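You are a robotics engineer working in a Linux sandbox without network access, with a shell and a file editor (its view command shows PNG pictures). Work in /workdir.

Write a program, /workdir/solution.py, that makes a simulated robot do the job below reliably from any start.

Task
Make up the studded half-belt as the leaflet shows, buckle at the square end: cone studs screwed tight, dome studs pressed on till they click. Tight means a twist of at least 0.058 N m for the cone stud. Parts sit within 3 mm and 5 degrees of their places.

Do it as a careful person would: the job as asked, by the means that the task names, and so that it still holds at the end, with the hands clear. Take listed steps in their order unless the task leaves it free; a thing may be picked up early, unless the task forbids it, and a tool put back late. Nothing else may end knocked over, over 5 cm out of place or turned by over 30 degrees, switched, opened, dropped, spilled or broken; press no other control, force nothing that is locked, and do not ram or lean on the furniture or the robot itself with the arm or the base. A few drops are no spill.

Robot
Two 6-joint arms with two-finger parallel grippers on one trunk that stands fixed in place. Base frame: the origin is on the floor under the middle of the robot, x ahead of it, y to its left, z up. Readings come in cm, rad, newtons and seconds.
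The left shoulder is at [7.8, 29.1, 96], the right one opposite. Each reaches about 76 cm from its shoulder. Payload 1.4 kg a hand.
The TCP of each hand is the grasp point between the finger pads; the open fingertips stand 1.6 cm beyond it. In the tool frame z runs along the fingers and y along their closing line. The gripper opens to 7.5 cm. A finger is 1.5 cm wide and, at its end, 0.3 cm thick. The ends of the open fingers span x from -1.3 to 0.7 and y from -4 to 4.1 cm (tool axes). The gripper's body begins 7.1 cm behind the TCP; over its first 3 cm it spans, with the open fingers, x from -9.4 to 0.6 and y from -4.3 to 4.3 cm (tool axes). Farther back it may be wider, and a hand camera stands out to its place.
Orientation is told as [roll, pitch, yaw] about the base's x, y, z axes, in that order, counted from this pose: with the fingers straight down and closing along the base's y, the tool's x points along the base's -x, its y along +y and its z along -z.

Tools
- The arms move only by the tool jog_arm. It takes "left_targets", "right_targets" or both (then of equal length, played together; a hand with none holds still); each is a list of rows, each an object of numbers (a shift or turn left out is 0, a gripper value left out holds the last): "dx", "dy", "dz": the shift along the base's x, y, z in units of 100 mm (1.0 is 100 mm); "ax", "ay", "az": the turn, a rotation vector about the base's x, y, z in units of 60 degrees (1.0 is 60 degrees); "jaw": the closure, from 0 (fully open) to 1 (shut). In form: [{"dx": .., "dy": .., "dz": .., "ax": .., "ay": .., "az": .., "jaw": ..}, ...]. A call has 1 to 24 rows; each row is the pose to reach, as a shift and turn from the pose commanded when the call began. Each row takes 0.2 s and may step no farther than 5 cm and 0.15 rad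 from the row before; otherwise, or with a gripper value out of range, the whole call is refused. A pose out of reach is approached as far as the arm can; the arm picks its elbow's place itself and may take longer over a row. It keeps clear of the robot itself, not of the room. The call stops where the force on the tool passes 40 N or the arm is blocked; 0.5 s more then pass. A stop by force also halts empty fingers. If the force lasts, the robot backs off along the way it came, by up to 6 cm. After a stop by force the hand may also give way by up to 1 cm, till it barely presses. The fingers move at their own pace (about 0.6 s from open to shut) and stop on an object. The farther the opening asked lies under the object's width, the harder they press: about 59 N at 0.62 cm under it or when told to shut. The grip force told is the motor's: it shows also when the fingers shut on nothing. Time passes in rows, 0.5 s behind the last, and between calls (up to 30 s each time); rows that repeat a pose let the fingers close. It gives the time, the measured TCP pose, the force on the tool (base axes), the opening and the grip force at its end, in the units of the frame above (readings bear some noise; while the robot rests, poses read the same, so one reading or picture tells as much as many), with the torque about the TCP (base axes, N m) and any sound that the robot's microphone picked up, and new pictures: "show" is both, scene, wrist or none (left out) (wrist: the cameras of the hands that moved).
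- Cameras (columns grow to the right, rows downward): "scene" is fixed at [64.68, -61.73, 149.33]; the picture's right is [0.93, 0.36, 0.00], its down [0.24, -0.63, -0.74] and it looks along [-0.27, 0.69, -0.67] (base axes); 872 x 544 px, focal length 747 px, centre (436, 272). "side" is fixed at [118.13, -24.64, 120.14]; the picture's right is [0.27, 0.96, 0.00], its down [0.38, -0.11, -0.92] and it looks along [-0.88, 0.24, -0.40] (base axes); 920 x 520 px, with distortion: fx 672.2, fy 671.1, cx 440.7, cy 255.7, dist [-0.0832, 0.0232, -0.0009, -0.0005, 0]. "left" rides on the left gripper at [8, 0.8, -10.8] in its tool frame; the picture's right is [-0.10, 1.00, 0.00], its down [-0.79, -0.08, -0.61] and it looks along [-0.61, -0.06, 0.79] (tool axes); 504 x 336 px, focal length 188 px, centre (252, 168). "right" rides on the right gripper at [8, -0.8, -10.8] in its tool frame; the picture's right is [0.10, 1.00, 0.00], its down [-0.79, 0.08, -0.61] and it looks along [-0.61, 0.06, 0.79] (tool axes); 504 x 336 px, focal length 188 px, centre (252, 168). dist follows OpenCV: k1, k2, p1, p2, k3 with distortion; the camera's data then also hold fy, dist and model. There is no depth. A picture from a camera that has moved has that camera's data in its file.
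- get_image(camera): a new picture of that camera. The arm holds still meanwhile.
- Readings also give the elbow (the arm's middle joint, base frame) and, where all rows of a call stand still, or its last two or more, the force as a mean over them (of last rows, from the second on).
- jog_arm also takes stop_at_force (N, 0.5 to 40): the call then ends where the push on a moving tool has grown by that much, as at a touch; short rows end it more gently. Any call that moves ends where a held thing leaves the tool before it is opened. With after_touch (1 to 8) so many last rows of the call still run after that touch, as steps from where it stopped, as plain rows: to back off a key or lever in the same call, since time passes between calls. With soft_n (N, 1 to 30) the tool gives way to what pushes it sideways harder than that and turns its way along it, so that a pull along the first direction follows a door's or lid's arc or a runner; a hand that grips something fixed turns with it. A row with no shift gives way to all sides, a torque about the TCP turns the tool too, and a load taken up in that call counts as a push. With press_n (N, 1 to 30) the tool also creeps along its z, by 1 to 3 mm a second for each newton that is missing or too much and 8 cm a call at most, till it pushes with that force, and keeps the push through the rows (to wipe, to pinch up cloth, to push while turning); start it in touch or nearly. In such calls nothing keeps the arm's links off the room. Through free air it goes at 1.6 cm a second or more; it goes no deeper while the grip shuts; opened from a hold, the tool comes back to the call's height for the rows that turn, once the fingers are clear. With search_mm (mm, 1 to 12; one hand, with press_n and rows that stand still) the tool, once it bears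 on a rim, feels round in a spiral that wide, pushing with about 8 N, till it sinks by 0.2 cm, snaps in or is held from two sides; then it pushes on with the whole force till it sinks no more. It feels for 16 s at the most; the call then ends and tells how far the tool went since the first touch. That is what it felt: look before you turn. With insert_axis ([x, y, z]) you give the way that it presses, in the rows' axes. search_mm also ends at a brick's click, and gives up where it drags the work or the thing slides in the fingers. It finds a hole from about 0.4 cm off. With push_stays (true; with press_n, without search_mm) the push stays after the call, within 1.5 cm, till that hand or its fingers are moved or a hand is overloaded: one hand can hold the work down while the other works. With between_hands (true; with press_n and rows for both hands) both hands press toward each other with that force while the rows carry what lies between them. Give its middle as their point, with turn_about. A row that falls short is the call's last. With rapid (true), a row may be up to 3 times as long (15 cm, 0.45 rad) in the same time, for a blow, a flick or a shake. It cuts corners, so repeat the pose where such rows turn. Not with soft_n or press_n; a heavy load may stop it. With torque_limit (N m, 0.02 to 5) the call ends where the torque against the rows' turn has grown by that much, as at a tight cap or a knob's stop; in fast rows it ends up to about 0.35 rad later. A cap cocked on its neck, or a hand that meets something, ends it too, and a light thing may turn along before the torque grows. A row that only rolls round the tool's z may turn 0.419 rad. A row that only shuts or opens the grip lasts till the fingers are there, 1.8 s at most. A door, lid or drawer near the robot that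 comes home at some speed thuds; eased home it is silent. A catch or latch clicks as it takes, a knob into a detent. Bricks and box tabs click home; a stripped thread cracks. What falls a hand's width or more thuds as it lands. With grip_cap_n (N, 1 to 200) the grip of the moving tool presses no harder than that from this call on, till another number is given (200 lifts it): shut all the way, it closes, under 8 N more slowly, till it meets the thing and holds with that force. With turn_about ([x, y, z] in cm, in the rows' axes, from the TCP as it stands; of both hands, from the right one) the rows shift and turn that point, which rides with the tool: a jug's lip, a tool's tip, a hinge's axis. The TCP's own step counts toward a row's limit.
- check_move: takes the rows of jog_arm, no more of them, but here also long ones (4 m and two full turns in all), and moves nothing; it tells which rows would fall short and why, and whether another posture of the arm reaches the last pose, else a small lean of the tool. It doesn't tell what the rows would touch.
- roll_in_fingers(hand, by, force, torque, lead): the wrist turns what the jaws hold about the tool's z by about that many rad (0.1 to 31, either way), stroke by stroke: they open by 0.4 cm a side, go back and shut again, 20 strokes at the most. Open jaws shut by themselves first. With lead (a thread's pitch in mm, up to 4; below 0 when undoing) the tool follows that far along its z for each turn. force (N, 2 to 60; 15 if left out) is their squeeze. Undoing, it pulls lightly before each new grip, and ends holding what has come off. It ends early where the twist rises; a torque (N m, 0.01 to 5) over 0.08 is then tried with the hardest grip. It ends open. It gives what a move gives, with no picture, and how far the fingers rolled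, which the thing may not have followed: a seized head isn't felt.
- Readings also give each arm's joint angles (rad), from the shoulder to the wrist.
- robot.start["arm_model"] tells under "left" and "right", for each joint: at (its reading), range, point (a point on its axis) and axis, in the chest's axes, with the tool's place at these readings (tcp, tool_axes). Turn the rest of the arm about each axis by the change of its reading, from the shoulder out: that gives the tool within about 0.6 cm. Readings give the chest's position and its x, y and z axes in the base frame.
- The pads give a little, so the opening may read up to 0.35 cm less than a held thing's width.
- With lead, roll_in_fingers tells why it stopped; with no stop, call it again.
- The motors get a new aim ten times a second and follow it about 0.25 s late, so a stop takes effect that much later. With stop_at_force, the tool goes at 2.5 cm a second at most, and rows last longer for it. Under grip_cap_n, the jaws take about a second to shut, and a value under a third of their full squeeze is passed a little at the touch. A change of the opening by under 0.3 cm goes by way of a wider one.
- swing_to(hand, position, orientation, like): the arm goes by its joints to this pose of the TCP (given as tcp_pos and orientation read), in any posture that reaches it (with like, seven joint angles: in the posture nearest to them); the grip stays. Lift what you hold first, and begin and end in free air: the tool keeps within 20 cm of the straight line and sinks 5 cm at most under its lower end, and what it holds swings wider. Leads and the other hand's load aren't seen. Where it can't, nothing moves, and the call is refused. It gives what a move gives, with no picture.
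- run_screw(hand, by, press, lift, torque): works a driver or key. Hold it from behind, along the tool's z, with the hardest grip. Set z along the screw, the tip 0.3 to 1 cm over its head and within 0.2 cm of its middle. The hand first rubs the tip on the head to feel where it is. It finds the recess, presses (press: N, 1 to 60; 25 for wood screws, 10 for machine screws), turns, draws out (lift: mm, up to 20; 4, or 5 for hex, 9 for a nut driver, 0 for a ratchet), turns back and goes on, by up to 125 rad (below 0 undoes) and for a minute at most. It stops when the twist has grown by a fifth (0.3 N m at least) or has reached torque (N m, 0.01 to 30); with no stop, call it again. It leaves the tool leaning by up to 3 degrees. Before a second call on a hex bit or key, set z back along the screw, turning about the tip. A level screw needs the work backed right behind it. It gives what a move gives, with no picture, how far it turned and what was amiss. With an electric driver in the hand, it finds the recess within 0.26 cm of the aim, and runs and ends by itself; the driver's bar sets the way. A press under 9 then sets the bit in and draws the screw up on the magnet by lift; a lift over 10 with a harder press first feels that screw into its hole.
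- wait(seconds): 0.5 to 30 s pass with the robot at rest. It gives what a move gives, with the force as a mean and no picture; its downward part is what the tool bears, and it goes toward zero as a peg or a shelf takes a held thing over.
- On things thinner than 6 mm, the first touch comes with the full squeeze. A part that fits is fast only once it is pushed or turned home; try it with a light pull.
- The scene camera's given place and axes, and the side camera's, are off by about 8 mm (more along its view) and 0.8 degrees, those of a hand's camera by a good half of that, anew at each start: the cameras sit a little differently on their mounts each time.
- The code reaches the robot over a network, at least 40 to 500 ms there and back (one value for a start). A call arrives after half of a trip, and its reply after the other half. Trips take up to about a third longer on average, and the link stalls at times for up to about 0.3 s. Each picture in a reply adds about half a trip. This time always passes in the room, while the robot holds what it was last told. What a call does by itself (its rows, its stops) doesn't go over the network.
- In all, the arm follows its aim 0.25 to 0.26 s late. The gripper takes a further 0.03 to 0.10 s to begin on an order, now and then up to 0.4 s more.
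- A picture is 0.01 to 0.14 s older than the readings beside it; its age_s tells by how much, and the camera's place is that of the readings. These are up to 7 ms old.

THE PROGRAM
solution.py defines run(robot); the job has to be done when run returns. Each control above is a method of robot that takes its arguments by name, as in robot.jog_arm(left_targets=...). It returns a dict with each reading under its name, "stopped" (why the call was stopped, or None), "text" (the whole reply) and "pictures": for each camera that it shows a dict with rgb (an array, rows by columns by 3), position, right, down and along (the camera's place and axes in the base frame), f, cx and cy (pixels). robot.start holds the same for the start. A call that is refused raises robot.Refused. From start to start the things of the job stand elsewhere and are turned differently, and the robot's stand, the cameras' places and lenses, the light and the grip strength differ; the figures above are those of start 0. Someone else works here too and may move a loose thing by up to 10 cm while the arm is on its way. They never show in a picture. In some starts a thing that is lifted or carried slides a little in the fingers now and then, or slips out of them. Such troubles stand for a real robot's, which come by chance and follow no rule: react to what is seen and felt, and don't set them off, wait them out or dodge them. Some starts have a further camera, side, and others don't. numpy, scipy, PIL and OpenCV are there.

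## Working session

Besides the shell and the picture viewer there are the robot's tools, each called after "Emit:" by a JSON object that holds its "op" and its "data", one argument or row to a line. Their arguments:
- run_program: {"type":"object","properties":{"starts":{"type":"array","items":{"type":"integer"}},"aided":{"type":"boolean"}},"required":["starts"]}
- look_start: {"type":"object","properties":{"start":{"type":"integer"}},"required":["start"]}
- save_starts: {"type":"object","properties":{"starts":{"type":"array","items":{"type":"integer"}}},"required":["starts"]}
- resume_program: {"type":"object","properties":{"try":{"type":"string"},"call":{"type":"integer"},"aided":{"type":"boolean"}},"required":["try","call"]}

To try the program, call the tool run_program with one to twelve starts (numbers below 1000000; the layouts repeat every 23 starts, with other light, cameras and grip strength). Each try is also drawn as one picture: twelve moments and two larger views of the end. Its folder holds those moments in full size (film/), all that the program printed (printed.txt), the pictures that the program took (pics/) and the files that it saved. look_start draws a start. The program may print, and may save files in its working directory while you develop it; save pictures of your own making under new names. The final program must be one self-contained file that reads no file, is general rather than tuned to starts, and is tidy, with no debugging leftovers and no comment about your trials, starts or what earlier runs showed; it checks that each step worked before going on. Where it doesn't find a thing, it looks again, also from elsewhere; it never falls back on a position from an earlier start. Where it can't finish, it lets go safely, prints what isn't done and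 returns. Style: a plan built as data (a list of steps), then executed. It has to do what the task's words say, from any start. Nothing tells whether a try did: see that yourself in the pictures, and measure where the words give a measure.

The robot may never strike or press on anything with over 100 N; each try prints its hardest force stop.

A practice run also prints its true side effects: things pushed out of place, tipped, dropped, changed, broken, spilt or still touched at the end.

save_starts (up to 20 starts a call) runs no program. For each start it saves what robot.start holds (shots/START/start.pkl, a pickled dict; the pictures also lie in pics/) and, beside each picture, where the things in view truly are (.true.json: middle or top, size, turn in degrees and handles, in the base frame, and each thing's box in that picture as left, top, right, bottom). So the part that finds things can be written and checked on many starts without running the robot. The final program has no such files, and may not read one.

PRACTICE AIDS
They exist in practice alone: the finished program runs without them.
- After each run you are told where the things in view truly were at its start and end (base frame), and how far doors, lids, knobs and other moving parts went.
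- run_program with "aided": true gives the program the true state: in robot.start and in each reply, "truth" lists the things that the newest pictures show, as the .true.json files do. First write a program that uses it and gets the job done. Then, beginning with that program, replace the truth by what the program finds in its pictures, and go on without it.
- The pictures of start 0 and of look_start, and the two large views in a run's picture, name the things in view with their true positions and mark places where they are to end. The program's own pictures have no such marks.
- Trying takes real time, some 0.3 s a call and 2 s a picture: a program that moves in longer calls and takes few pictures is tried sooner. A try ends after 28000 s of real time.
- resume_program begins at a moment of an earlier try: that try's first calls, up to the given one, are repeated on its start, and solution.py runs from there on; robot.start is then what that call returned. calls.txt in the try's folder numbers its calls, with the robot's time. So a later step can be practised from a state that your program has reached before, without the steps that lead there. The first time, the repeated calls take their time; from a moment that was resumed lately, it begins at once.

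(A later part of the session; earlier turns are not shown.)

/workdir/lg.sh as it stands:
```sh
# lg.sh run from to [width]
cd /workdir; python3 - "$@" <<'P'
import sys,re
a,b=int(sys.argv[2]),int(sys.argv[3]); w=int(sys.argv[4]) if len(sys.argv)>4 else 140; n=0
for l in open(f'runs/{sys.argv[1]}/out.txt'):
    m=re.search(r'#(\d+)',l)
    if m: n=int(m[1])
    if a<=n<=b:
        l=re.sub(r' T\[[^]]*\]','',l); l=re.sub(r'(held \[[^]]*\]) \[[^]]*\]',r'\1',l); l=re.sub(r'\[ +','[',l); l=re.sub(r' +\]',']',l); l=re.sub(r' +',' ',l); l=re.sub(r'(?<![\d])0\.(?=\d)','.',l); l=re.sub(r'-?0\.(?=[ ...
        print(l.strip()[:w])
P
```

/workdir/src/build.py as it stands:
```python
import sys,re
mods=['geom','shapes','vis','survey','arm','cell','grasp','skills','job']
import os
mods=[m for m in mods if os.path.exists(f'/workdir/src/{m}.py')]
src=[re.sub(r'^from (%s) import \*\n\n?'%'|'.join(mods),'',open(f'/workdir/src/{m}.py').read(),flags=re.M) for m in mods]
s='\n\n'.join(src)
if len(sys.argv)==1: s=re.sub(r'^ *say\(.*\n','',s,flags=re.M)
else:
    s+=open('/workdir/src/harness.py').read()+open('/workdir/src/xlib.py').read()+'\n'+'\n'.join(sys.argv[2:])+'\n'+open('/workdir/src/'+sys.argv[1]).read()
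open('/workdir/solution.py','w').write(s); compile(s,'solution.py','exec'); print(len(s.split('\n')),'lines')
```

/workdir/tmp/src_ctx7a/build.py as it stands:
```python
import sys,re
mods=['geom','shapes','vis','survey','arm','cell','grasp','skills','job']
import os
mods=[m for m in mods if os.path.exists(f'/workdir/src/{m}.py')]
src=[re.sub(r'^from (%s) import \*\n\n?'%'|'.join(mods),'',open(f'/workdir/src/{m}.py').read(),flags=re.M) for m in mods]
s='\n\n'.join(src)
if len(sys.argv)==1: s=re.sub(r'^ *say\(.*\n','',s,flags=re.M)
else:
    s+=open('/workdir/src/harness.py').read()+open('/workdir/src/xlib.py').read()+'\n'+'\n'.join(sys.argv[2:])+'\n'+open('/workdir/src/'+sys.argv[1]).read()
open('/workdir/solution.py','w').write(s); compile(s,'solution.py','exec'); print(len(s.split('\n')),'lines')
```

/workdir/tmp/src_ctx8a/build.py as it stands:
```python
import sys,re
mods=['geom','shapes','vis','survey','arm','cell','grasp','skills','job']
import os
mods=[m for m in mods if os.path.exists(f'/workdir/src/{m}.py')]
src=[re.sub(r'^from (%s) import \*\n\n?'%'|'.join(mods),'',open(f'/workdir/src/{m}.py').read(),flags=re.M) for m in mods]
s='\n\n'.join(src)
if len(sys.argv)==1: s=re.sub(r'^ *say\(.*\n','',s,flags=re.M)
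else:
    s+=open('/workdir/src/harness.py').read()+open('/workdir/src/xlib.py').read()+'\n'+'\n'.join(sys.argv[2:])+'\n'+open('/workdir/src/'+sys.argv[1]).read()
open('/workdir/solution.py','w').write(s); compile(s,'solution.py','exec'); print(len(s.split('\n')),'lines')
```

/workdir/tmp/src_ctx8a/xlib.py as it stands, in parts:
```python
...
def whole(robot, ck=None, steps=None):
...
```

Emit:
{"op": "resume_program", "data": {
  "try": "043_start204",
  "call": 377,
  "aided": true
}}

```text
start 204: the program ran to its end; ended at 1225 s after 88 calls; force stops 0; side effects: none; picture: runs/047_start204/film.png
truly, at the start (base frame, cm): buckle tab middle [29.1, 3.2, 75.5], turned -15.0 degrees; ring tab middle [54.6, -25.2, 75.5], turned 145.0 degrees; filler strip middle [71.7, 1.7, 75.5], turned -37.0 degrees; face strap middle [55.7, 16.4, 75.4], turned -61.0 degrees; rosette washer middle [45.6, -6.4, 75.3], turned -51.0 degrees; rosette washer middle [49.2, -10.8, 75.3], turned -51.0 degrees; cone stud middle [37.9, -6.6, 75.0], turned -20.0 degrees; cone stud middle [34.6, -9.4, 75.0], turned -60.0 degrees; cone stud middle [44.0, -17.9, 75.0], turned 16.0 degrees; cone stud middle [47.2, -20.5, 75.0], turned -3.0 degrees; dome stud middle [36.4, -2.7, 74.6], turned 18.0 degrees; dome stud middle [39.9, -11.8, 74.6], turned -39.0 degrees; dome stud middle [52.1, -14.9, 74.6], turned 79.0 degrees; strap rest middle [29.2, 3.2, 74.6], turned -15.0 degrees; washer rest middle [47.4, -8.6, 74.6], turned -51.0 degrees; brown box lid flap middle [21.8, 27.0, 74.1], turned to 0.0 degrees (shut 90.0, open 0.0)
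truly, at the end (base frame, cm): buckle tab middle [46.2, 7.0, 75.1], turned -45.0 degrees; ring tab middle [61.5, -8.3, 75.1], turned 134.0 degrees; filler strip middle [54.1, -0.8, 75.1], turned -46.0 degrees; face strap middle [54.1, -0.9, 75.6], turned -45.0 degrees; rosette washer middle [46.1, 7.1, 75.9], turned -132.0 degrees; rosette washer middle [62.0, -8.8, 75.9], turned -40.0 degrees; cone stud middle [49.1, 4.1, 76.8], turned -23.0 degrees; cone stud middle [46.1, 7.1, 77.1], turned -71.0 degrees; cone stud middle [59.0, -5.8, 76.8], turned 7.0 degrees; cone stud middle [61.9, -8.8, 77.1], turned -11.0 degrees; dome stud middle [36.4, -2.7, 74.6], turned 18.0 degrees; dome stud middle [39.9, -11.8, 74.6], turned -39.0 degrees; dome stud middle [52.1, -14.9, 74.6], turned 79.0 degrees; brown box left lid wing middle [23.4, 40.0, 74.1], turned to 0.0 degrees (shut 90.0, open 0.0); brown box left back ear middle [17.6, 47.2, 74.1], turned to 0.0 degrees (shut 90.0, open 0.0); brown box lid middle [15.9, 32.9, 74.1], turned to 0.0 degrees (shut 90.0, open 0.0)
truly, parts that move: brown box lid flap turns from 90 (shut) to 0 (open) degrees: 0 at the start, 0 to 0 on the way, 0 at the end; brown box left lid wing turns from 90 (shut) to 0 (open) degrees: 0 at the start, 0 to 0 on the way, 0 at the end; brown box lid turns from 90 (shut) to 0 (open) degrees: 0 at the start, 0 to 0 on the way, 0 at the end; brown box left back ear turns from 90 (shut) to 0 (open) degrees: 0 at the start, 0 to 0 on the way, 0 at the end
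```

```bash
cd /workdir; sh lg.sh 047_start204 390 500 150
```

```text
got #391 F[4. -5.6 .5] w1.25 g17.9
#392 l [.11 .05 -.24] .6 M.86 held [.12 0 -.36] m=.75 [[.09 -.03 .07] foot 3.4 tilt 1 yaw -50.0]
#395 l [-.01 .03 0] .0 M.86 held [0 0 0] m=.78 [[.03 .04 .04] foot 3.1 tilt 2 yaw -50.0]
#400 l [0 0 .1] .2 M.85 held [0 0 0] m=.97 [[.12 -.01 -.02] foot 2.5 tilt 0 yaw -51.0]
sunk .29 ahead .45 [-.07 0 .5] [-.07 0 .5] #400 F[0 -.6 7.9] w1.22 g25.4
#402 l [-.02 -.02 -.22] .3 M.85 held [0 0 0] m=.88 [[.09 -.01 -.03] foot 2.9 tilt 1 yaw -51.0]
hooked .41 -.02 .68
#409 l [-.01 -.06 .04] .1 M.87
seat cone stud .92 [0 0 0] .0 strap [.41 .99 0] .43 [[0 .07 .01] foot 2.5 tilt 0 yaw -51.0]
strokes left 160.0 pitch 14.0
#410 l [.01 .07 .07] .1 M.86
#412 l [-.01 .01 .02] .1 M.86
back [.16 -.12 .01] fwd [.01 .2 -.06] 5.46 1.29 1.4 [.42 .97] .33
#415 l [0 -.04 .05] .5 M.77
back [.04 -.15 .09] fwd [.02 .01 -.07] 5.01 1.25 2.7 [.47 1.] .32
back [-.04 -.04 -.05] fwd [.01 .04 -.19] 4.57 1.29 4.2 [.47 1.] .32
back [-.05 -.02 -.11] fwd [-.04 -.06 -.3] 4.12 1.29 3.5 [.47 1.] .32
back [.11 .05 .07] fwd [0 -.08 -.15] 3.68 1.25 2.3 [.47 1.] .32
back [.06 .01 .02] fwd [.02 -.06 -.16] 3.23 1.29 4.0 [.47 1.] .32
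#425 l [.01 -.09 .01] .3 M.79
back [-.02 -.08 .05] fwd [.02 .02 -.13] 2.79 1.25 4.8 [.45 1.] .27
back [-.02 -.06 .02] fwd [0 .06 -.23] 2.34 1.29 2.1 [.45 1.] .27
back [-.01 -.01 -.02] fwd [.01 .06 -.24] 1.9 1.22 3.7 [.45 1.] .27
back [0 .01 -.03] fwd [.04 -.04 -.2] 1.46 1.29 3.8 [.45 1.] .27
back [0 -.03 .08] fwd [.04 0 -.12] 1.01 1.25 3.6 [.45 1.] .27
#435 l [.03 -.09 .03] .1 M.80
back [.01 -.12 -.09] fwd [.01 0 -.38] .57 1.29 3.5 [.46 1.03] .12
#437 l [.02 -.11 .03] .3 M.83
twist .11 False .41 .05 #441 F[-.4 -2. 4.6] w1.25 g51.3
#443 l [-.02 .09 -.05] .1 M.83
twist .11 False .67 .05 #448 F[.6 -.4 7.1] w1.25 g50.7
#450 l [.03 -.07 .04] .1 M.82
twist .11 False 1.16 .17 #454 F[4.1 -2.7 5.5] w1.25 g50.8
#456 l [-.01 0 .01] .1 M.82
#460 stopped in row 3 (left hand): the torque grew by the amount asked; the commanded pose is now the measured one
twist .11 True 87.26 -.08 #460 F[-3. 2.2 0] w1.25 g50.8
#462 stopped in row 3 (left hand): the torque grew by the amount asked; the commanded pose is now the measured one
twist .08 True 22.4 -.06 #462 F[-4.6 2.7 -.7] w1.25 g51.3
#464 l [-.05 .12 -.13] .1 M.86
seat cone stud .92 [0 0 0] .0 strap [.29 1.16 0] -.03 [[-.02 -.05 .08] foot 2.0 tilt 0 yaw -71.0]
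!! The half-belt is made up.
end real=1648
```

```bash
cd /workdir/src; cat > xp.py <<'P'
def screw_tight(*a): pass
def run(robot):
    whole(robot, globals().get('CK'), globals().get('STEPS'))
P
python build.py xp.py "CK=('046_start218',124)" "STEPS=[6,7,8,9,10,11,12]"
```

```text
1866 lines
```

Emit:
{"op": "resume_program", "data": {
  "try": "046_start218",
  "call": 124,
  "aided": true
}}

```text
start 218: the program ran to its end; ended at 680 s after 282 calls; force stops 0; side effects: none; picture: runs/048_start218/film.png
truly, at the start (base frame, cm): buckle tab middle [28.0, 13.7, 75.5], turned -63.0 degrees; ring tab middle [56.1, -15.8, 75.5], turned 136.0 degrees; filler strip middle [66.6, 6.6, 75.5], turned -53.0 degrees; face strap middle [50.8, 23.4, 75.4], turned -42.0 degrees; rosette washer middle [45.4, 1.6, 75.3], turned -42.0 degrees; rosette washer middle [49.6, -2.2, 75.3], turned -42.0 degrees; cone stud middle [34.3, 2.0, 75.0], turned 112.0 degrees; cone stud middle [38.5, -3.1, 75.0], turned -84.0 degrees; cone stud middle [44.2, -11.8, 75.0], turned -113.0 degrees; cone stud middle [41.2, -8.2, 75.0], turned -11.0 degrees; dome stud middle [35.7, 8.0, 74.6], turned -61.0 degrees; dome stud middle [41.0, 0.5, 74.6], turned -36.0 degrees; dome stud middle [43.6, -3.8, 74.6], turned -39.0 degrees; strap rest middle [28.1, 13.6, 74.6], turned -63.0 degrees; brown box lid flap middle [21.8, 34.1, 74.1], turned to 0.0 degrees (shut 90.0, open 0.0); washer rest middle [47.5, -0.3, 74.6], turned -42.0 degrees
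truly, at the end (base frame, cm): buckle tab middle [45.0, 13.4, 75.1], turned -45.0 degrees; ring tab middle [60.3, -1.8, 75.1], turned 135.0 degrees; filler strip middle [52.8, 5.7, 75.1], turned -45.0 degrees; face strap middle [52.8, 5.5, 75.6], turned -45.0 degrees; rosette washer middle [44.9, 13.5, 75.9], turned -11.0 degrees; rosette washer middle [60.7, -2.3, 75.9], turned -27.0 degrees; cone stud middle [47.9, 10.6, 77.2], turned 127.0 degrees; cone stud middle [44.9, 13.5, 77.5], turned -38.0 degrees; cone stud middle [60.8, -2.3, 77.5], turned -124.0 degrees; cone stud middle [57.8, 0.7, 77.2], turned 3.0 degrees; dome stud middle [50.4, 8.0, 76.4], turned -60.0 degrees; dome stud middle [52.8, 5.6, 76.4], turned -20.0 degrees; dome stud middle [55.2, 3.2, 76.4], turned -23.0 degrees; brown box left lid wing middle [23.3, 47.1, 74.1], turned to 0.0 degrees (shut 90.0, open 0.0); brown box lid flap middle [21.8, 34.1, 74.1], turned to 0.0 degrees (shut 90.0, open 0.0); brown box lid middle [15.9, 40.0, 74.1], turned to 0.0 degrees (shut 90.0, open 0.0)
truly, parts that move: brown box lid flap turns from 90 (shut) to 0 (open) degrees: 0 at the start, 0 to 0 on the way, 0 at the end; brown box left lid wing turns from 90 (shut) to 0 (open) degrees: 0 at the start, 0 to 0 on the way, 0 at the end; brown box lid turns from 90 (shut) to 0 (open) degrees: 0 at the start, 0 to 0 on the way, 0 at the end
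```

```bash
cd /workdir; sh lg.sh 048_start218 124 900 130 | grep -B1 -E "sunk|hooked|!!|seat" | grep -v "^--" | cut -c1-125; cd src; python build.py xp.py "CK=('046_start219',158)" "STEPS=[6,7,8,9,10,11,12]"
```

```text
#139 r [-.06 .03 .15] .9 M.78 held [0 0 0] m=.79 [[-.05 .05 .01] foot 2.5 tilt 0 yaw -116.0]
sunk .32 ahead .5 [-.01 -.12 .47] [-.01 -.12 .47] #139 F[-9.7 -4.6 8.8] w1.26 g23.9
#141 r [.02 -.05 -.31] .6 M.78 held [0 0 0] m=.80 [[0 .06 .03] foot 2.6 tilt 1 yaw -117.0]
hooked .08 -.02 .83
#142 r [.06 .01 -.03] .1 M.75 held [0 0 0] m=.85 [[-.05 -.06 .09] foot 2.8 tilt 1 yaw -117.0]
hooked .32 .01 .77
#150 r [.05 0 -.01] .1 M.83
seat cone stud .86 [.02 -.01 -.03] .0 strap [.28 .06 0] .1 [[-.14 -.06 .04] foot 2.5 tilt 0 yaw -124.0]
#170 l [.06 -.09 .2] .2 M.94 held [0 0 0] m=.76 [[-.16 .03 .04] foot 2.2 tilt 0 yaw 4.0]
sunk .35 ahead .6 [.05 -.01 .43] [.05 -.01 .43] #170 F[-9.1 5.3 10.4] w1.26 g24.1
#172 l [-.07 -.06 -.33] .3 M.95 held [0 0 0] m=.72 [[-.14 -.07 .09] foot 2.3 tilt 0 yaw 3.0]
hooked .05 .02 .91
#173 l [.01 0 -.02] .0 M.95 held [0 0 0] m=.91 [[-.15 .03 .04] foot 2.5 tilt 1 yaw 3.0]
hooked .3 .01 .88
#182 l [-.02 .02 .01] .1 M.94
seat cone stud .98 [0 0 0] .0 strap [.08 -.04 0] -.21 [[-.11 -.06 0] foot 2.2 tilt 0 yaw 2.0]
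#198 l [.05 .06 .12] .1 M.95 held [0 0 0] m=1.00 [[-.11 .02 .03] foot 2.2 tilt 0 yaw 126.0]
sunk .34 ahead .46 [-.01 0 .44] [-.01 0 .44] #198 F[-1.5 .7 9.2] w1.22 g25.8
#200 l [-.08 -.06 -.27] .2 M.94 held [0 0 0] m=.96 [[-.07 .04 .11] foot 2.5 tilt 1 yaw 126.0]
hooked .32 .01 .88
#207 l [.01 .01 .05] .1 M.96
seat cone stud .95 [0 0 0] .0 strap [-.05 -.12 0] -.01 [[-.13 -.01 0] foot 2.2 tilt 0 yaw 127.0]
#221 l [.05 -.04 .1] .1 M.91 held [-.12 -.04 .41] m=.61 [[-.53 -.21 .9] foot 2.4 tilt 20 yaw -41.0]
sunk 1.01 ahead .42 [.04 -.03 -.22] [.04 -.03 -.22] #221 F[-5.5 2.8 10.7] w1.22 g25.9
#223 l [-.03 -.07 -.18] .2 M.90 held [-.18 -.02 .07] m=.62 [[-.59 -.31 .92] foot 2.9 tilt 20 yaw -41.0]
hooked .48 .85 .83
#224 l [-.02 -.01 -.02] .1 M.87 held [0 0 0] m=.67 [[-.59 -.31 .89] foot 3.3 tilt 20 yaw -41.0]
hooked .91 1.3 .75
#233 l [-.01 .02 .02] .1 M.86 held [-.1 .02 -.36] m=.86 [[-.46 -.26 .6] foot 2.7 tilt 13 yaw -41.0]
sunk .5 ahead -.04 [.01 0 .29] [.01 0 .29] #233 F[-4.3 1.7 .3] w1.22 g25.8
#235 l [-.03 .01 -.12] .1 M.84 held [0 0 0] m=.83 [[-.4 -.22 .59] foot 3.8 tilt 13 yaw -41.0]
hooked 1.11 1.29 .7
#246 l [.02 -.07 .05] .1 M.87 held [0 0 0] m=.81 [[-.3 -.18 .66] foot 2.7 tilt 6 yaw -41.0]
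sunk .67 ahead .22 [-.05 -.06 .12] [-.05 -.06 .12] #246 F[4.2 -2.5 4.8] w1.22 g25.6
#248 l [.01 -.01 -.15] .1 M.90 held [0 0 0] m=.81 [[-.32 -.14 .69] foot 3.6 tilt 6 yaw -41.0]
hooked .87 1.0 .77
#259 l [-.03 0 .08] .1 M.89 held [0 0 0] m=.85 [[-.34 -.16 .67] foot 2.7 tilt 6 yaw -41.0]
sunk .68 ahead .27 [.07 .01 .11] [.07 .01 .11] #259 F[4.4 -1.3 8.4] w1.22 g25.3
#261 l [.05 .01 -.16] .1 M.89 held [0 0 0] m=.85 [[-.35 -.13 .69] foot 3.3 tilt 6 yaw -41.0]
hooked .58 .71 .73
#262 l [.03 0 -.03] .1 M.90 held [0 0 0] m=.71 [[-.38 -.14 .66] foot 3.8 tilt 6 yaw -41.0]
hooked 1.11 1.3 .75
#273 l [-.01 .01 .04] .1 M.92 held [0 0 0] m=.68 [[-.28 -.08 .81] foot 2.8 tilt 1 yaw -41.0]
sunk .72 ahead .07 [-.05 .15 .07] [-.05 .15 .07] #273 F[-8.9 3.7 2.6] w1.22 g25.8
#275 l [.01 -.03 -.12] .1 M.92 held [0 0 0] m=.80 [[-.23 0 .73] foot 3.7 tilt 1 yaw -41.0]
hooked .88 .84 .76
#287 l [0 .03 0] .0 M.90 held [0 0 0] m=.84 [[-.27 -.04 .81] foot 2.8 tilt 1 yaw -40.0]
sunk .72 ahead .2 [-.19 -.04 .07] [-.19 -.04 .07] #287 F[5.7 -2.4 4.9] w1.22 g24.9
#289 l [-.02 -.08 -.12] .1 M.92 held [0 0 0] m=.80 [[-.28 -.04 .78] foot 3.5 tilt 1 yaw -40.0]
hooked .73 .39 .77
#290 l [.02 -.01 .01] .0 M.92 held [0 0 0] m=.80 [[-.23 -.08 .77] foot 4.0 tilt 1 yaw -40.0]
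hooked 1.15 1.09 .78
#300 l [0 .02 0] .1 M.91 held [0 0 0] m=.84 [[-.25 -.12 .81] foot 2.8 tilt 1 yaw -41.0]
sunk .72 ahead .19 [-.06 -.24 .07] [-.06 -.24 .07] #300 F[-5.6 3.1 2.9] w1.22 g25.5
#302 l [-.01 -.06 -.09] .2 M.91 held [0 0 0] m=.76 [[-.2 -.05 .79] foot 3.6 tilt 1 yaw -41.0]
hooked .82 .76 .76
!! Trouble: the cone stud would not go over its posts
#332 l [.02 .06 .15] .3 M.91 held [0 0 0] m=.80 [[-.23 -.07 .24] foot 2.7 tilt 3 yaw -38.0]
sunk .25 ahead .53 [-.11 0 .54] [-.11 0 .54] #332 F[.1 -.3 13.4] w1.22 g25.9
#334 l [-.06 -.05 -.2] .3 M.88 held [0 0 0] m=.81 [[-.19 -.09 .25] foot 3.1 tilt 3 yaw -38.0]
hooked .39 .46 .77
#335 l [.02 -.04 -.03] .0 M.86 held [0 0 0] m=.89 [[-.18 -.08 .31] foot 3.6 tilt 3 yaw -38.0]
hooked .83 .85 .73
#345 l [.04 -.02 .17] .2 M.92 held [0 0 0] m=.90 [[-.09 .06 .04] foot 2.5 tilt 0 yaw -38.0]
sunk .35 ahead .56 [.02 .01 .44] [.02 .01 .44] #345 F[-3.6 1.6 14.6] w1.22 g26.0
#347 l [-.07 -.05 -.27] .3 M.90 held [0 0 0] m=.93 [[-.15 0 .03] foot 2.7 tilt 0 yaw -38.0]
hooked .21 -.02 .82
#348 l [-.02 .03 -.07] .1 M.89 held [0 0 0] m=1.00 [[-.04 .02 .11] foot 3.1 tilt 1 yaw -38.0]
hooked .53 -.02 .8
#356 l [.05 -.1 .04] .2 M.90
seat cone stud 1.0 [0 0 0] .0 strap [-.1 -.16 0] .12 [[-.04 -.01 .01] foot 2.5 tilt 0 yaw -38.0]
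#369 l [.01 -.04 -.02] .1 M.92 held [0 0 0] m=1.00 [[-.16 -.03 .05] foot 1.8 tilt 0 yaw -23.0]
sunk .52 ahead .21 [.06 -.01 .02] [.06 -.01 .02] #369 F[4.5 -2.1 4.8] w1.46 g21.2
#372 l [-.04 -.01 -.14] .2 M.91
seat dome stud 1.0 [0 0 0] .0 strap [-.04 -.16 0] .13 [[-.14 -.04 .07] foot 1.8 tilt 0 yaw -23.0]
#387 l [.02 -.04 .02] .1 M.98 held [0 0 0] m=.92 [[-.12 -.03 .04] foot 1.8 tilt 0 yaw -20.0]
sunk .51 ahead -.1 [.02 -.01 .03] [.02 -.01 .03] #387 F[-1.7 .7 2.] w1.46 g21.2
#389 l [0 -.05 -.22] .1 M.98
seat dome stud .94 [0 0 0] .0 strap [-.06 -.16 0] .21 [[-.11 -.04 .07] foot 1.8 tilt 0 yaw -20.0]
#403 l [-.03 -.04 0] .1 M.95 held [0 0 0] m=1.00 [[-.14 -.02 .07] foot 1.8 tilt 0 yaw -60.0]
sunk .54 ahead .11 [.04 0 0] [.04 0 0] #403 F[2.5 -.8 2.] w1.43 g24.9
#405 l [-.01 .01 -.14] .1 M.96
seat dome stud 1.0 [0 0 0] .0 strap [-.05 -.2 0] -.02 [[-.11 0 .07] foot 1.8 tilt 0 yaw -60.0]
!! The half-belt is made up.
1866 lines
```

Emit:
{"op": "resume_program", "data": {
  "try": "046_start219",
  "call": 158,
  "aided": true
}}

```text
start 219: the program ran to its end; ended at 695 s after 185 calls; force stops 0; side effects: none; picture: runs/049_start219/film.png
truly, at the start (base frame, cm): buckle tab middle [40.4, 16.0, 75.5], turned -96.0 degrees; ring tab middle [39.8, -22.5, 75.5], turned 81.0 degrees; filler strip middle [62.7, -12.8, 75.5], turned -101.0 degrees; face strap middle [61.6, 13.0, 75.4], turned -90.0 degrees; rosette washer middle [43.2, -0.7, 75.3], turned -90.0 degrees; rosette washer middle [43.2, -6.3, 75.3], turned -90.0 degrees; cone stud middle [34.8, 2.0, 75.0], turned -144.0 degrees; cone stud middle [38.3, -10.7, 75.0], turned -121.0 degrees; cone stud middle [35.1, -3.1, 75.0], turned 25.0 degrees; cone stud middle [32.8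, -17.2, 75.0], turned -2.0 degrees; dome stud middle [39.5, 5.3, 74.6], turned 173.0 degrees; dome stud middle [38.5, -2.0, 74.6], turned -106.0 degrees; dome stud middle [39.4, -5.7, 74.6], turned -100.0 degrees; strap rest middle [40.4, 15.8, 74.6], turned -96.0 degrees; washer rest middle [43.2, -3.5, 74.6], turned -90.0 degrees; strap rest middle [39.8, -22.4, 74.6], turned -99.0 degrees
truly, at the end (base frame, cm): buckle tab middle [51.1, 7.8, 75.1], turned -90.0 degrees; ring tab middle [51.2, -13.6, 75.1], turned 90.0 degrees; filler strip middle [51.2, -3.1, 75.1], turned -90.0 degrees; face strap middle [51.2, -3.1, 75.6], turned -90.0 degrees; rosette washer middle [51.2, 8.0, 75.9], turned -30.0 degrees; rosette washer middle [51.2, -14.4, 75.9], turned -167.0 degrees; cone stud middle [51.2, 3.8, 77.2], turned -141.0 degrees; cone stud middle [51.2, -14.4, 77.5], turned -138.0 degrees; cone stud middle [51.2, -10.2, 77.2], turned 8.0 degrees; cone stud middle [51.2, 8.0, 77.5], turned 35.0 degrees; dome stud middle [51.2, 0.2, 76.4], turned 154.0 degrees; dome stud middle [51.2, -3.2, 76.4], turned -121.0 degrees; dome stud middle [51.2, -6.6, 76.4], turned -100.0 degrees; brown box right lid wing middle [39.2, 46.8, 74.1], turned to 0.0 degrees (shut 90.0, open 0.0); brown box right back ear middle [38.2, 55.9, 74.1], turned to 0.0 degrees (shut 90.0, open 0.0); brown box lid flap middle [49.5, 38.7, 74.1], turned to 0.0 degrees (shut 90.0, open 0.0)
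truly, parts that move: brown box right lid wing turns from 90 (shut) to 0 (open) degrees: 0 at the start, 0 to 0 on the way, 0 at the end; brown box right back ear turns from 90 (shut) to 0 (open) degrees: 0 at the start, 0 to 0 on the way, 0 at the end; brown box lid flap turns from 90 (shut) to 0 (open) degrees: 0 at the start, 0 to 0 on the way, 0 at the end
```

```bash
cd /workdir; sh lg.sh 049_start219 124 900 130 | grep -E "sunk|hooked|!!|seat" | cut -c1-100
```

```text
sunk .42 ahead .56 [0 .03 .37] [0 .03 .37] #176 F[4.2 .7 12.7] w1.26 g22.4
hooked .23 -.02 .82
hooked .5 -.01 .82
seat cone stud .87 [0 0 0] .0 strap [0 -.1 0] -.2 [[-.02 -.1 .01] foot 2.5 tilt 0 yaw -138.0]
sunk .39 ahead .56 [0 -.03 .39] [0 -.03 .39] #204 F[4.1 1.7 11.8] w1.22 g22.0
hooked .25 -.05 .82
hooked .44 -.05 .84
seat cone stud .89 [0 0 0] .0 strap [-.18 -.21 0] -.45 [[-.03 -.07 0] foot 2.2 tilt 0 yaw 7.0]
sunk .46 ahead .52 [.02 .02 .32] [.02 .02 .32] #240 F[-.8 .7 7.3] w1.26 g20.0
hooked .52 .04 .84
seat cone stud 1.0 [0 0 0] .0 strap [-.23 -.25 0] -.26 [[.01 -.02 0] foot 2.2 tilt 0 yaw -141.0]
sunk .36 ahead .51 [.01 -.02 .43] [.01 -.02 .43] #270 F[-.3 .5 13.4] w1.22 g20.4
hooked .14 .03 .8
hooked .44 .04 .81
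seat cone stud .95 [0 0 0] .0 strap [-.34 -.33 0] .06 [[.03 -.1 .01] foot 2.5 tilt 0 yaw 35.0]
sunk .37 ahead .3 [-.01 -.04 .17] [-.01 -.04 .17] #304 F[-3.8 -2. 6.2] w1.48 g21.4
seat dome stud .9 [-.01 -.01 .1] .0 strap [-.27 -.27 0] .12 [[-.03 -.06 -.03] foot 1.8 tilt 0 yaw -1
sunk .59 ahead .04 [0 .14 -.05] [0 .14 -.05] #320 F[4.1 2.6 3.2] w1.44 g22.1
seat dome stud .93 [0 0 .08] .0 strap [-.33 -.28 0] .12 [[.02 -.06 -.01] foot 1.8 tilt 0 yaw -121.0]
sunk .41 ahead .13 [-.06 .01 .13] [-.06 .01 .13] #336 F[-.6 -1.3 4.4] w1.44 g21.0
seat dome stud .83 [0 0 0] .0 strap [-.36 -.27 0] .14 [[.04 -.05 .07] foot 1.8 tilt 0 yaw 154.0]
!! The half-belt is made up.
```

```bash
cd /workdir; ls; wc -l src/*.py; cat build.py; cat src/job.py
```

```text
brief.sh
dev
last.sh
lg.sh
pics
runs
shots
solution.py
src
start0
tmp
   271 src/arm.py
    10 src/build.py
   227 src/cell.py
    18 src/cmd.py
    26 src/dbg.py
    11 src/ed.py
    36 src/fit2.py
    16 src/fr.py
   133 src/geom.py
   141 src/grasp.py
    78 src/harness.py
    82 src/job.py
    11 src/ld.py
    20 src/mont.py
    11 src/moved.py
    12 src/off.py
    53 src/rp.py
   191 src/shapes.py
   244 src/skills.py
   176 src/survey.py
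    18 src/t1.py
    22 src/t10.py
    14 src/t11.py
    15 src/t12.py
    24 src/t2.py
    14 src/t3.py
    15 src/t4.py
    11 src/t5.py
    12 src/t6.py
    25 src/t7.py
    19 src/t8.py
    16 src/t9.py
     7 src/tr.py
   282 src/vis.py
     8 src/x1.py
    18 src/x2.py
    21 src/x3.py
    15 src/x4.py
    11 src/x5.py
    20 src/x6.py
    17 src/x7.py
    11 src/x8.py
     9 src/x9.py
    34 src/xlib.py
     3 src/xp.py
     2 src/xw.py
  2430 total
from skills import *

# ---------------------------------------------------------------- the job

Step = namedtuple("Step", "part x z yaw screwed", defaults=(0.0, False))
ATTEMPTS = 7


def leaflet():
    """The steps in their order. x runs along the backing strap from its square end to its round end."""
    return [Step("buckle tab", -9.1, BACKING_TOP),
            Step("filler strip", 0.0, BACKING_TOP),
            Step("ring tab", 9.1, BACKING_TOP, np.pi),
            Step("face strap", 0.0, FILLER_TOP),
            *(Step("rosette washer", x, FACE_TOP) for x in (-11.2, 11.2)),
            *(Step("cone stud", x, WASHER_TOP if abs(x) > 10 else FACE_TOP, screwed=True) for x in (11.2, 7.0, -7.0, -11.2)),
            *(Step("dome stud", x, FACE_TOP) for x in (3.4, 0.0, -3.4))]


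def carry_out(bench, step, again):
    seat = Pose([step.x, 0, step.z], rot(step.yaw * UP))
    thing = bench.choose(step.part, seat)
    if not (again and is_on(bench, thing, seat)):
        put_on(bench, thing, seat)
    if step.screwed:
        screw_tight(bench, thing, seat)
    for arm in bench.arms:
        arm.clicked, arm.awkward = False, []


def prepare(bench, again):
    if not again:
        bench.survey()
    for arm in bench.arms[::-1]:
        bench.make_way(arm)
        bench.calibrate(arm)


def empty_hands(bench):
    """Puts back whatever is still held, unless it is on a post, and lifts the open hands clear."""
    for arm in bench.arms:
        if arm.held and bench.strap.distance(arm.held.at(holes(arm.held.kind))).min() > 0.03:
            with contextlib.suppress(Trouble):
                set_down(bench, arm.carry if isinstance(arm.carry.grip, Scoop) else arm.carry._replace(end=arm.carry.start))
        if arm.held:
            arm.lower(arm.tool.shifted(-arm.lowest(arm.tool) * UP))
            arm.release()
        if arm.lowest(arm.tool) < 4:
            arm.ease_off()
            arm.set_jaws(min(arm.opening + 1.2, FULL_OPENING))
            arm.slide(4 * UP)


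def persist(bench, action, kinds=()):
    """Tries an action till it works; in between, frees the hands and looks where everything is."""
    for attempt in range(ATTEMPTS):
        try:
            if attempt:
                empty_hands(bench)
                bench.survey(kinds)
            return action(attempt > 0)
        except (Trouble, bench.robot.Refused) as trouble:
            print("Trouble:", trouble)
            bench.forget(getattr(trouble, "lost", None))
            for arm in bench.arms:
                arm.awkward.append(arm.joints)
    raise Trouble("giving up")


def run(robot):
    bench, plan = Bench(robot), leaflet()
    try:
        persist(bench, functools.partial(prepare, bench))
        while plan:
            persist(bench, functools.partial(carry_out, bench, plan[0]), [plan[0].part])
            plan.pop(0)
    except Trouble:
        with contextlib.suppress(Trouble, robot.Refused):
            empty_hands(bench)
    with contextlib.suppress(Trouble, robot.Refused):
        bench.make_way()
    print("Not done: " + ", ".join(step.part for step in plan) if plan else "The half-belt is made up.")cat: build.py: No such file or directory
```

```bash
cd /workdir; cat src/skills.py
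```

```text
from grasp import *

# ---------------------------------------------------------------- handling the parts

LIGHT_GRIP, CARRY_GRIP, FULL_GRIP, HOLD_DOWN = 12, 25, 200, 8  # N
TIGHT_TWIST, PROOF_TWIST, WRIST_FRICTION = 0.11, 0.08, 0.1  # N m; the task asks for 0.058 at least
THREAD_PITCH, THREAD_TURNS = 0.08, 5.9


def close_in(bench, arm, thing, grip, shift=0.0):
    """Brings the open fingers to a grip on a thing, by sight."""
    bench.make_way(arm)
    arm.travel((thing @ grip).shifted(shift + 2.5 * UP), grip.opening, show="wrist")
    bench.expect(arm, thing, 0.3, 2)
    for attempt in range(3):
        arm.settle((thing @ grip).shifted(shift), (0.2, 0.2, 0.1))
        bench.expect(arm, thing, 0.1, 1)
        off = arm.tool.at(FINGERTIP * UP) - (thing @ grip).at(FINGERTIP * UP) - shift
        if norm(off / [0.25, 0.25, 0.13]) < 1 + 0.2 * attempt:
            return
    if norm(off) > 0.35:
        raise Trouble(f"the fingers did not get to the {thing.kind}")


def take_up(bench, thing, carry):
    arm, grip, scoop = carry.arm, carry.grip, isinstance(carry.grip, Scoop)
    thing.move_to(carry.start)
    close_in(bench, arm, thing, grip, -1.5 * thing.R @ grip.inward if scoop else 0.0)
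    if scoop:
        arm.slide((thing @ grip).p - arm.tool.p, 0.4)
        arm.slide(0.7 * ((thing @ grip).p - arm.tool.p))
        arm.set_jaws(0, LIGHT_GRIP)
        arm.along(edge_arc(arm, thing, grip, 0, grip.slope - 0.8 / grip.span))
        thing.move_to(thing @ grip.raised(grip.slope))
    arm.set_jaws(0, CARRY_GRIP)
    if abs(arm.opening - grip.width + 0.1) > 0.35:
        arm.set_jaws(grip.opening)
        raise Trouble(f"the fingers did not close on the {thing.kind}")
    middle = thing.at([grip.point[0], 0, PINCH[thing.kind][1] / 2])
    thing.move_to(thing.shifted(-arm.tool.local(middle)[1] * arm.tool.R[:, 1]))
    arm.hold(thing, carry)
    arm.slide(1.2 * UP, 0.5)


def edge_arc(arm, lying, scoop, first, last):
    """Tool poses that follow a part's near edge while it tilts about its far edge from one angle to another."""
    edge = [(lying @ scoop.raised(angle)).at(-scoop.span / 2 * scoop.inward) for angle in np.linspace(first, last, 7)]
    return [arm.tool.shifted(point - edge[0]) for point in edge[1:]]


def set_down(bench, carry):
    """Lays the held part on a free spot of the bench or on its rest."""
    arm, grip, scoop = carry.arm, carry.grip, isinstance(carry.grip, Scoop)
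    landing = carry.end @ grip.raised(grip.slope) if scoop else carry.end
    arm.travel(arm.placing(landing).shifted(2.5 * UP), show="wrist")
    bench.look(arm)
    goal = arm.placing(landing)
    height = min(arm.lowest(goal), arm.lowest(goal, [arm.held]) - carry.end.p[2])
    arm.approach(goal.shifted((0.7 - height) * UP))
    arm.lower(goal.shifted((0.03 - height) * UP))
    thing = arm.release()
    thing.move_to(carry.end)
    thing.cov = flat(1.0, 6, thing)
    arm.set_jaws(grip.opening)
    if scoop:
        arm.along(edge_arc(arm, thing, grip, grip.slope - 0.8 / grip.span, np.arcsin(REST_TOP / grip.span)))
        arm.slide(-2 * thing.R @ grip.inward, 0.4)
    arm.slide(3 * UP, show="wrist")
    bench.expect(arm, thing)


def line_up(bench, arm, place):
    """Steers the held part to a pose in the backing strap's frame."""
    thing = arm.held
    for attempt in range(10):
        arm.settle(arm.placing(bench.strap @ place), (0.08, 0.08, 0.3))
        bench.expect(arm, bench.strap)
        if norm(misfit(thing, bench.strap @ place) / [0.08, 0.08, 0.35]).max() < 1 + 0.15 * attempt:
            return
    raise Trouble(f"the {thing.kind} could not be lined up")


def thread_on(bench, arm, seat):
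    """Lowers the held part over its posts as far as the fingers let it go."""
    thing = arm.held
    top = max(top for x, top in zip(POSTS, POST_TOPS) if abs(x - seat.p[0]) < OUTER_HOLES.get(thing.kind, 0) + 1)
    above = seat.shifted((top + 0.35 - seat.p[2]) * UP)
    lookouts = [(0, 5, 2.2), (0, 0, 2.2)] if thing.kind == "face strap" else [(0, 0, 0.9)]
    press = 0.42 if thing.kind in ROUND else 0.55
    for aside in [0, 0, 0, *circle(0.13, 0, 4)]:
        for lookout in lookouts:
            arm.travel(arm.placing(bench.strap @ above.shifted(lookout)), show="wrist")
            bench.expect(arm, bench.strap, 0.1, 0.5)
        line_up(bench, arm, above.shifted(aside))
        goal = arm.placing(bench.strap @ seat.shifted(aside))
        arm.clicked = False
        ahead = arm.lower(goal.shifted(max(0, seat.p[2] + 0.1 - arm.lowest(goal, arm.fingers)) * UP), press)
        bench.expect(arm, bench.strap, 0.1, 0.5)
        sunk = top - thing.at(holes(thing.kind))[:, 2].max()
        say('    sunk', sunk, 'ahead', ahead, *misfit(thing, bench.strap @ seat), st(arm))
        if thing.kind != "cone stud" and (arm.clicked or sunk > (0.22 if ahead < press else 0.52)):
            return
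        if thing.kind == "cone stud" and bench.hooked(arm):
            return arm.lower(goal, 0.3)
        arm.slide((0.6 + ahead) * UP, 0.3)
        if thing.kind in ROUND and ahead >= press:  # it stood on the post, which tells how far from the camera it is
            sight = thing.p - arm.camera.p
            thing.move_to(thing.shifted(0.7 * sunk * sight / sight[2]))
    raise Trouble(f"the {thing.kind} would not go over its posts")


def press_home(arm):
    """Presses the held dome stud down till it clicks."""
    for _ in range(5):
        if arm.clicked:
            return
        arm.press(5)
    if not arm.clicked:
        arm.press(-25)
        arm.slide(2 * UP, 0.5)
        raise Trouble("the dome stud did not click")


def put_on(bench, thing, seat):
    """Fetches a part and puts it on its posts."""
    kind = thing.kind
    for _ in range(3):
        source, target = Site(bench, thing, thing), Site(bench, thing, (bench.strap @ seat).shifted(1.15 * UP))
        carry = plan_carry(bench, source, target, grips(kind))
        limit = carry.cost - 2 if carry else 40
        relay = limit > 4 and plan_relay(bench, thing, source, target, limit)
        if not relay:
            break
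        take_up(bench, thing, relay)
        set_down(bench, relay)
    if relay or not carry:
        raise Trouble(f"no hand can take the {kind} to its place")
    arm, seat = carry.arm, bench.strap.inverse() @ carry.end.shifted(-1.15 * UP)
    take_up(bench, thing, carry)
    thread_on(bench, arm, seat)
    if kind == "dome stud":
        press_home(arm)
    if kind == "cone stud":
        seat = seat.shifted(THREAD_TURNS * THREAD_PITCH * UP)
    arm.ease_off()
    arm.release()
    arm.set_jaws(carry.grip.opening)
    arm.slide(2.5 * UP, show="wrist")
    bench.check_seat(arm, thing, seat)


def is_on(bench, thing, seat):
    """Whether a close look shows that a part has got onto its posts already."""
    bench.examine(thing, seat)
    thread = (THREAD_TURNS * THREAD_PITCH) * (thing.kind == "cone stud")
    if not bench.sits(thing, seat, thread) or thing.kind == "dome stud" and not any(arm.clicked for arm in bench.arms):
        return False
    bench.fix(thing, seat.shifted(np.clip(thing.p[2] - seat.p[2] - 0.15, 0, thread) * UP))
    return True


class Strokes:
    """Turns a cone stud that stands on its post, stroke by stroke. The stud's height keeps count of the turns."""

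    def __init__(self, bench, thing, seat):
        self.bench, self.thing, self.seat = bench, thing, seat
        plan = plan_strokes(bench, thing, bench.strap.at(seat.p) + 0.15 * UP)
        if not plan:
            raise Trouble("no hand can turn the cone stud")
        self.arm, self.grip, self.first, self.last = plan
        say('   strokes', self.arm.name, (self.first - self.last) / DEG, 'pitch', 180 - self.grip.tilt / DEG)
        thing.move_to(Pose(thing.p, rot((self.first + self.last) / 2 * UP)))
        close_in(bench, self.arm, thing, self.grip, (seat.p[2] + 0.3 - thing.p[2]) * UP)
        self.lags = np.tile(self.arm.command - self.arm.joints, (2, 1))

    @property
    def bearing(self):
        middle = (self.first + self.last) / 2
        return middle + (Pose(R=rot(-middle * UP)) @ self.arm.tool @ self.grip.inverse()).yaw

    @property
    def turns_left(self):
        return (self.thing.p[2] - self.seat.p[2]) / THREAD_PITCH

    def arc(self, end, step=15 * DEG, lift=0.3):
        angles = np.linspace(self.bearing, end, int(abs(end - self.bearing) / step) + 2)[1:]
        return [Pose(self.bench.strap.at(self.seat.p) + lift * UP, rot(angle * UP)) @ self.grip for angle in angles]

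    def swing_back(self, end, look):
        self.arm.sweep(self.arc(end), self.lags[0], self.grip.opening, rapid=True, grip_cap_n=FULL_GRIP,
                       show="wrist" if look else "none")
        if look:
            self.bench.expect(self.arm, self.thing, 0.3, 2)

    def count(self, angle):
        self.thing.move_to(self.thing.shifted(-min(angle / (2 * np.pi), self.turns_left) * THREAD_PITCH * UP))

    def run_down(self):
        """Spins the stud down with light, quick strokes, till it is about to seat."""
        for stroke in range(80):
            if self.turns_left < 0.4 + (self.first - self.last) / (2 * np.pi):
                return
            self.swing_back(self.first, look=stroke % 5 == 1)
            say('    back', self.arm.tool.p - self.arc(self.bearing)[0].p, end='')
            lift = (self.arm.tool @ self.grip.inverse()).p[2] - self.seat.p[2]
            self.arm.sweep(self.arc(self.last, lift=lift), self.lags[1], self.grip.width - 0.35, HOLD_DOWN / 2, rapid=True)
            if abs(self.arm.opening - self.grip.width) < 0.25:
                self.count(self.first - self.bearing)
            say(' fwd', self.arm.tool.p - self.arc(self.bearing)[0].p, self.turns_left, self.arm.opening, self.arm.push, self.bench.strap.p[:2], self.bench.strap.yaw / DEG)
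        raise Trouble("the fingers do not get hold of the cone stud")

    def twist(self, end, limit):
        """Turns while pressing down, so that the belt cannot turn along; tells whether the stud resists beyond a limit."""
        self.arm.press(HOLD_DOWN)
        stopped = self.arm.pressing(self.arc(end, 4 * DEG), HOLD_DOWN, torque_limit=limit)
        say('    twist', limit, stopped, (self.bearing - end) / DEG, self.arm.twist, st(self.arm))
        if stopped:
            return True
        twist = self.arm.twist
        self.arm.press(-HOLD_DOWN)
        return twist > limit + WRIST_FRICTION

    def tighten(self):
        """Turns on with the full grip till the stud resists, and makes sure that it resists a second time."""
        middle, half = (self.first + self.last) / 2, min((self.first - self.last) / 2, 45 * DEG)
        for _ in range(int((self.turns_left + 2.5) * np.pi / half)):
            self.swing_back(middle + half, look=True)
            self.arm.settle(self.arc(middle + half, lift=0.15)[-1], (0.2, 0.2, 0.12))
            self.arm.set_jaws(0, FULL_GRIP)
            if abs(self.arm.opening - self.grip.width) > 0.3:
                continue
            if self.twist(middle - half, TIGHT_TWIST) and self.twist(self.bearing - 24 * DEG, PROOF_TWIST):
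                return
            self.count(2 * half)
        raise Trouble("the cone stud does not get tight")


def screw_tight(bench, thing, seat):
    strokes = Strokes(bench, thing, seat)
    strokes.run_down()
    strokes.tighten()
    strokes.arm.set_jaws(strokes.grip.opening)
    strokes.arm.slide(3 * UP, show="wrist")
    bench.check_seat(strokes.arm, thing, seat)
```

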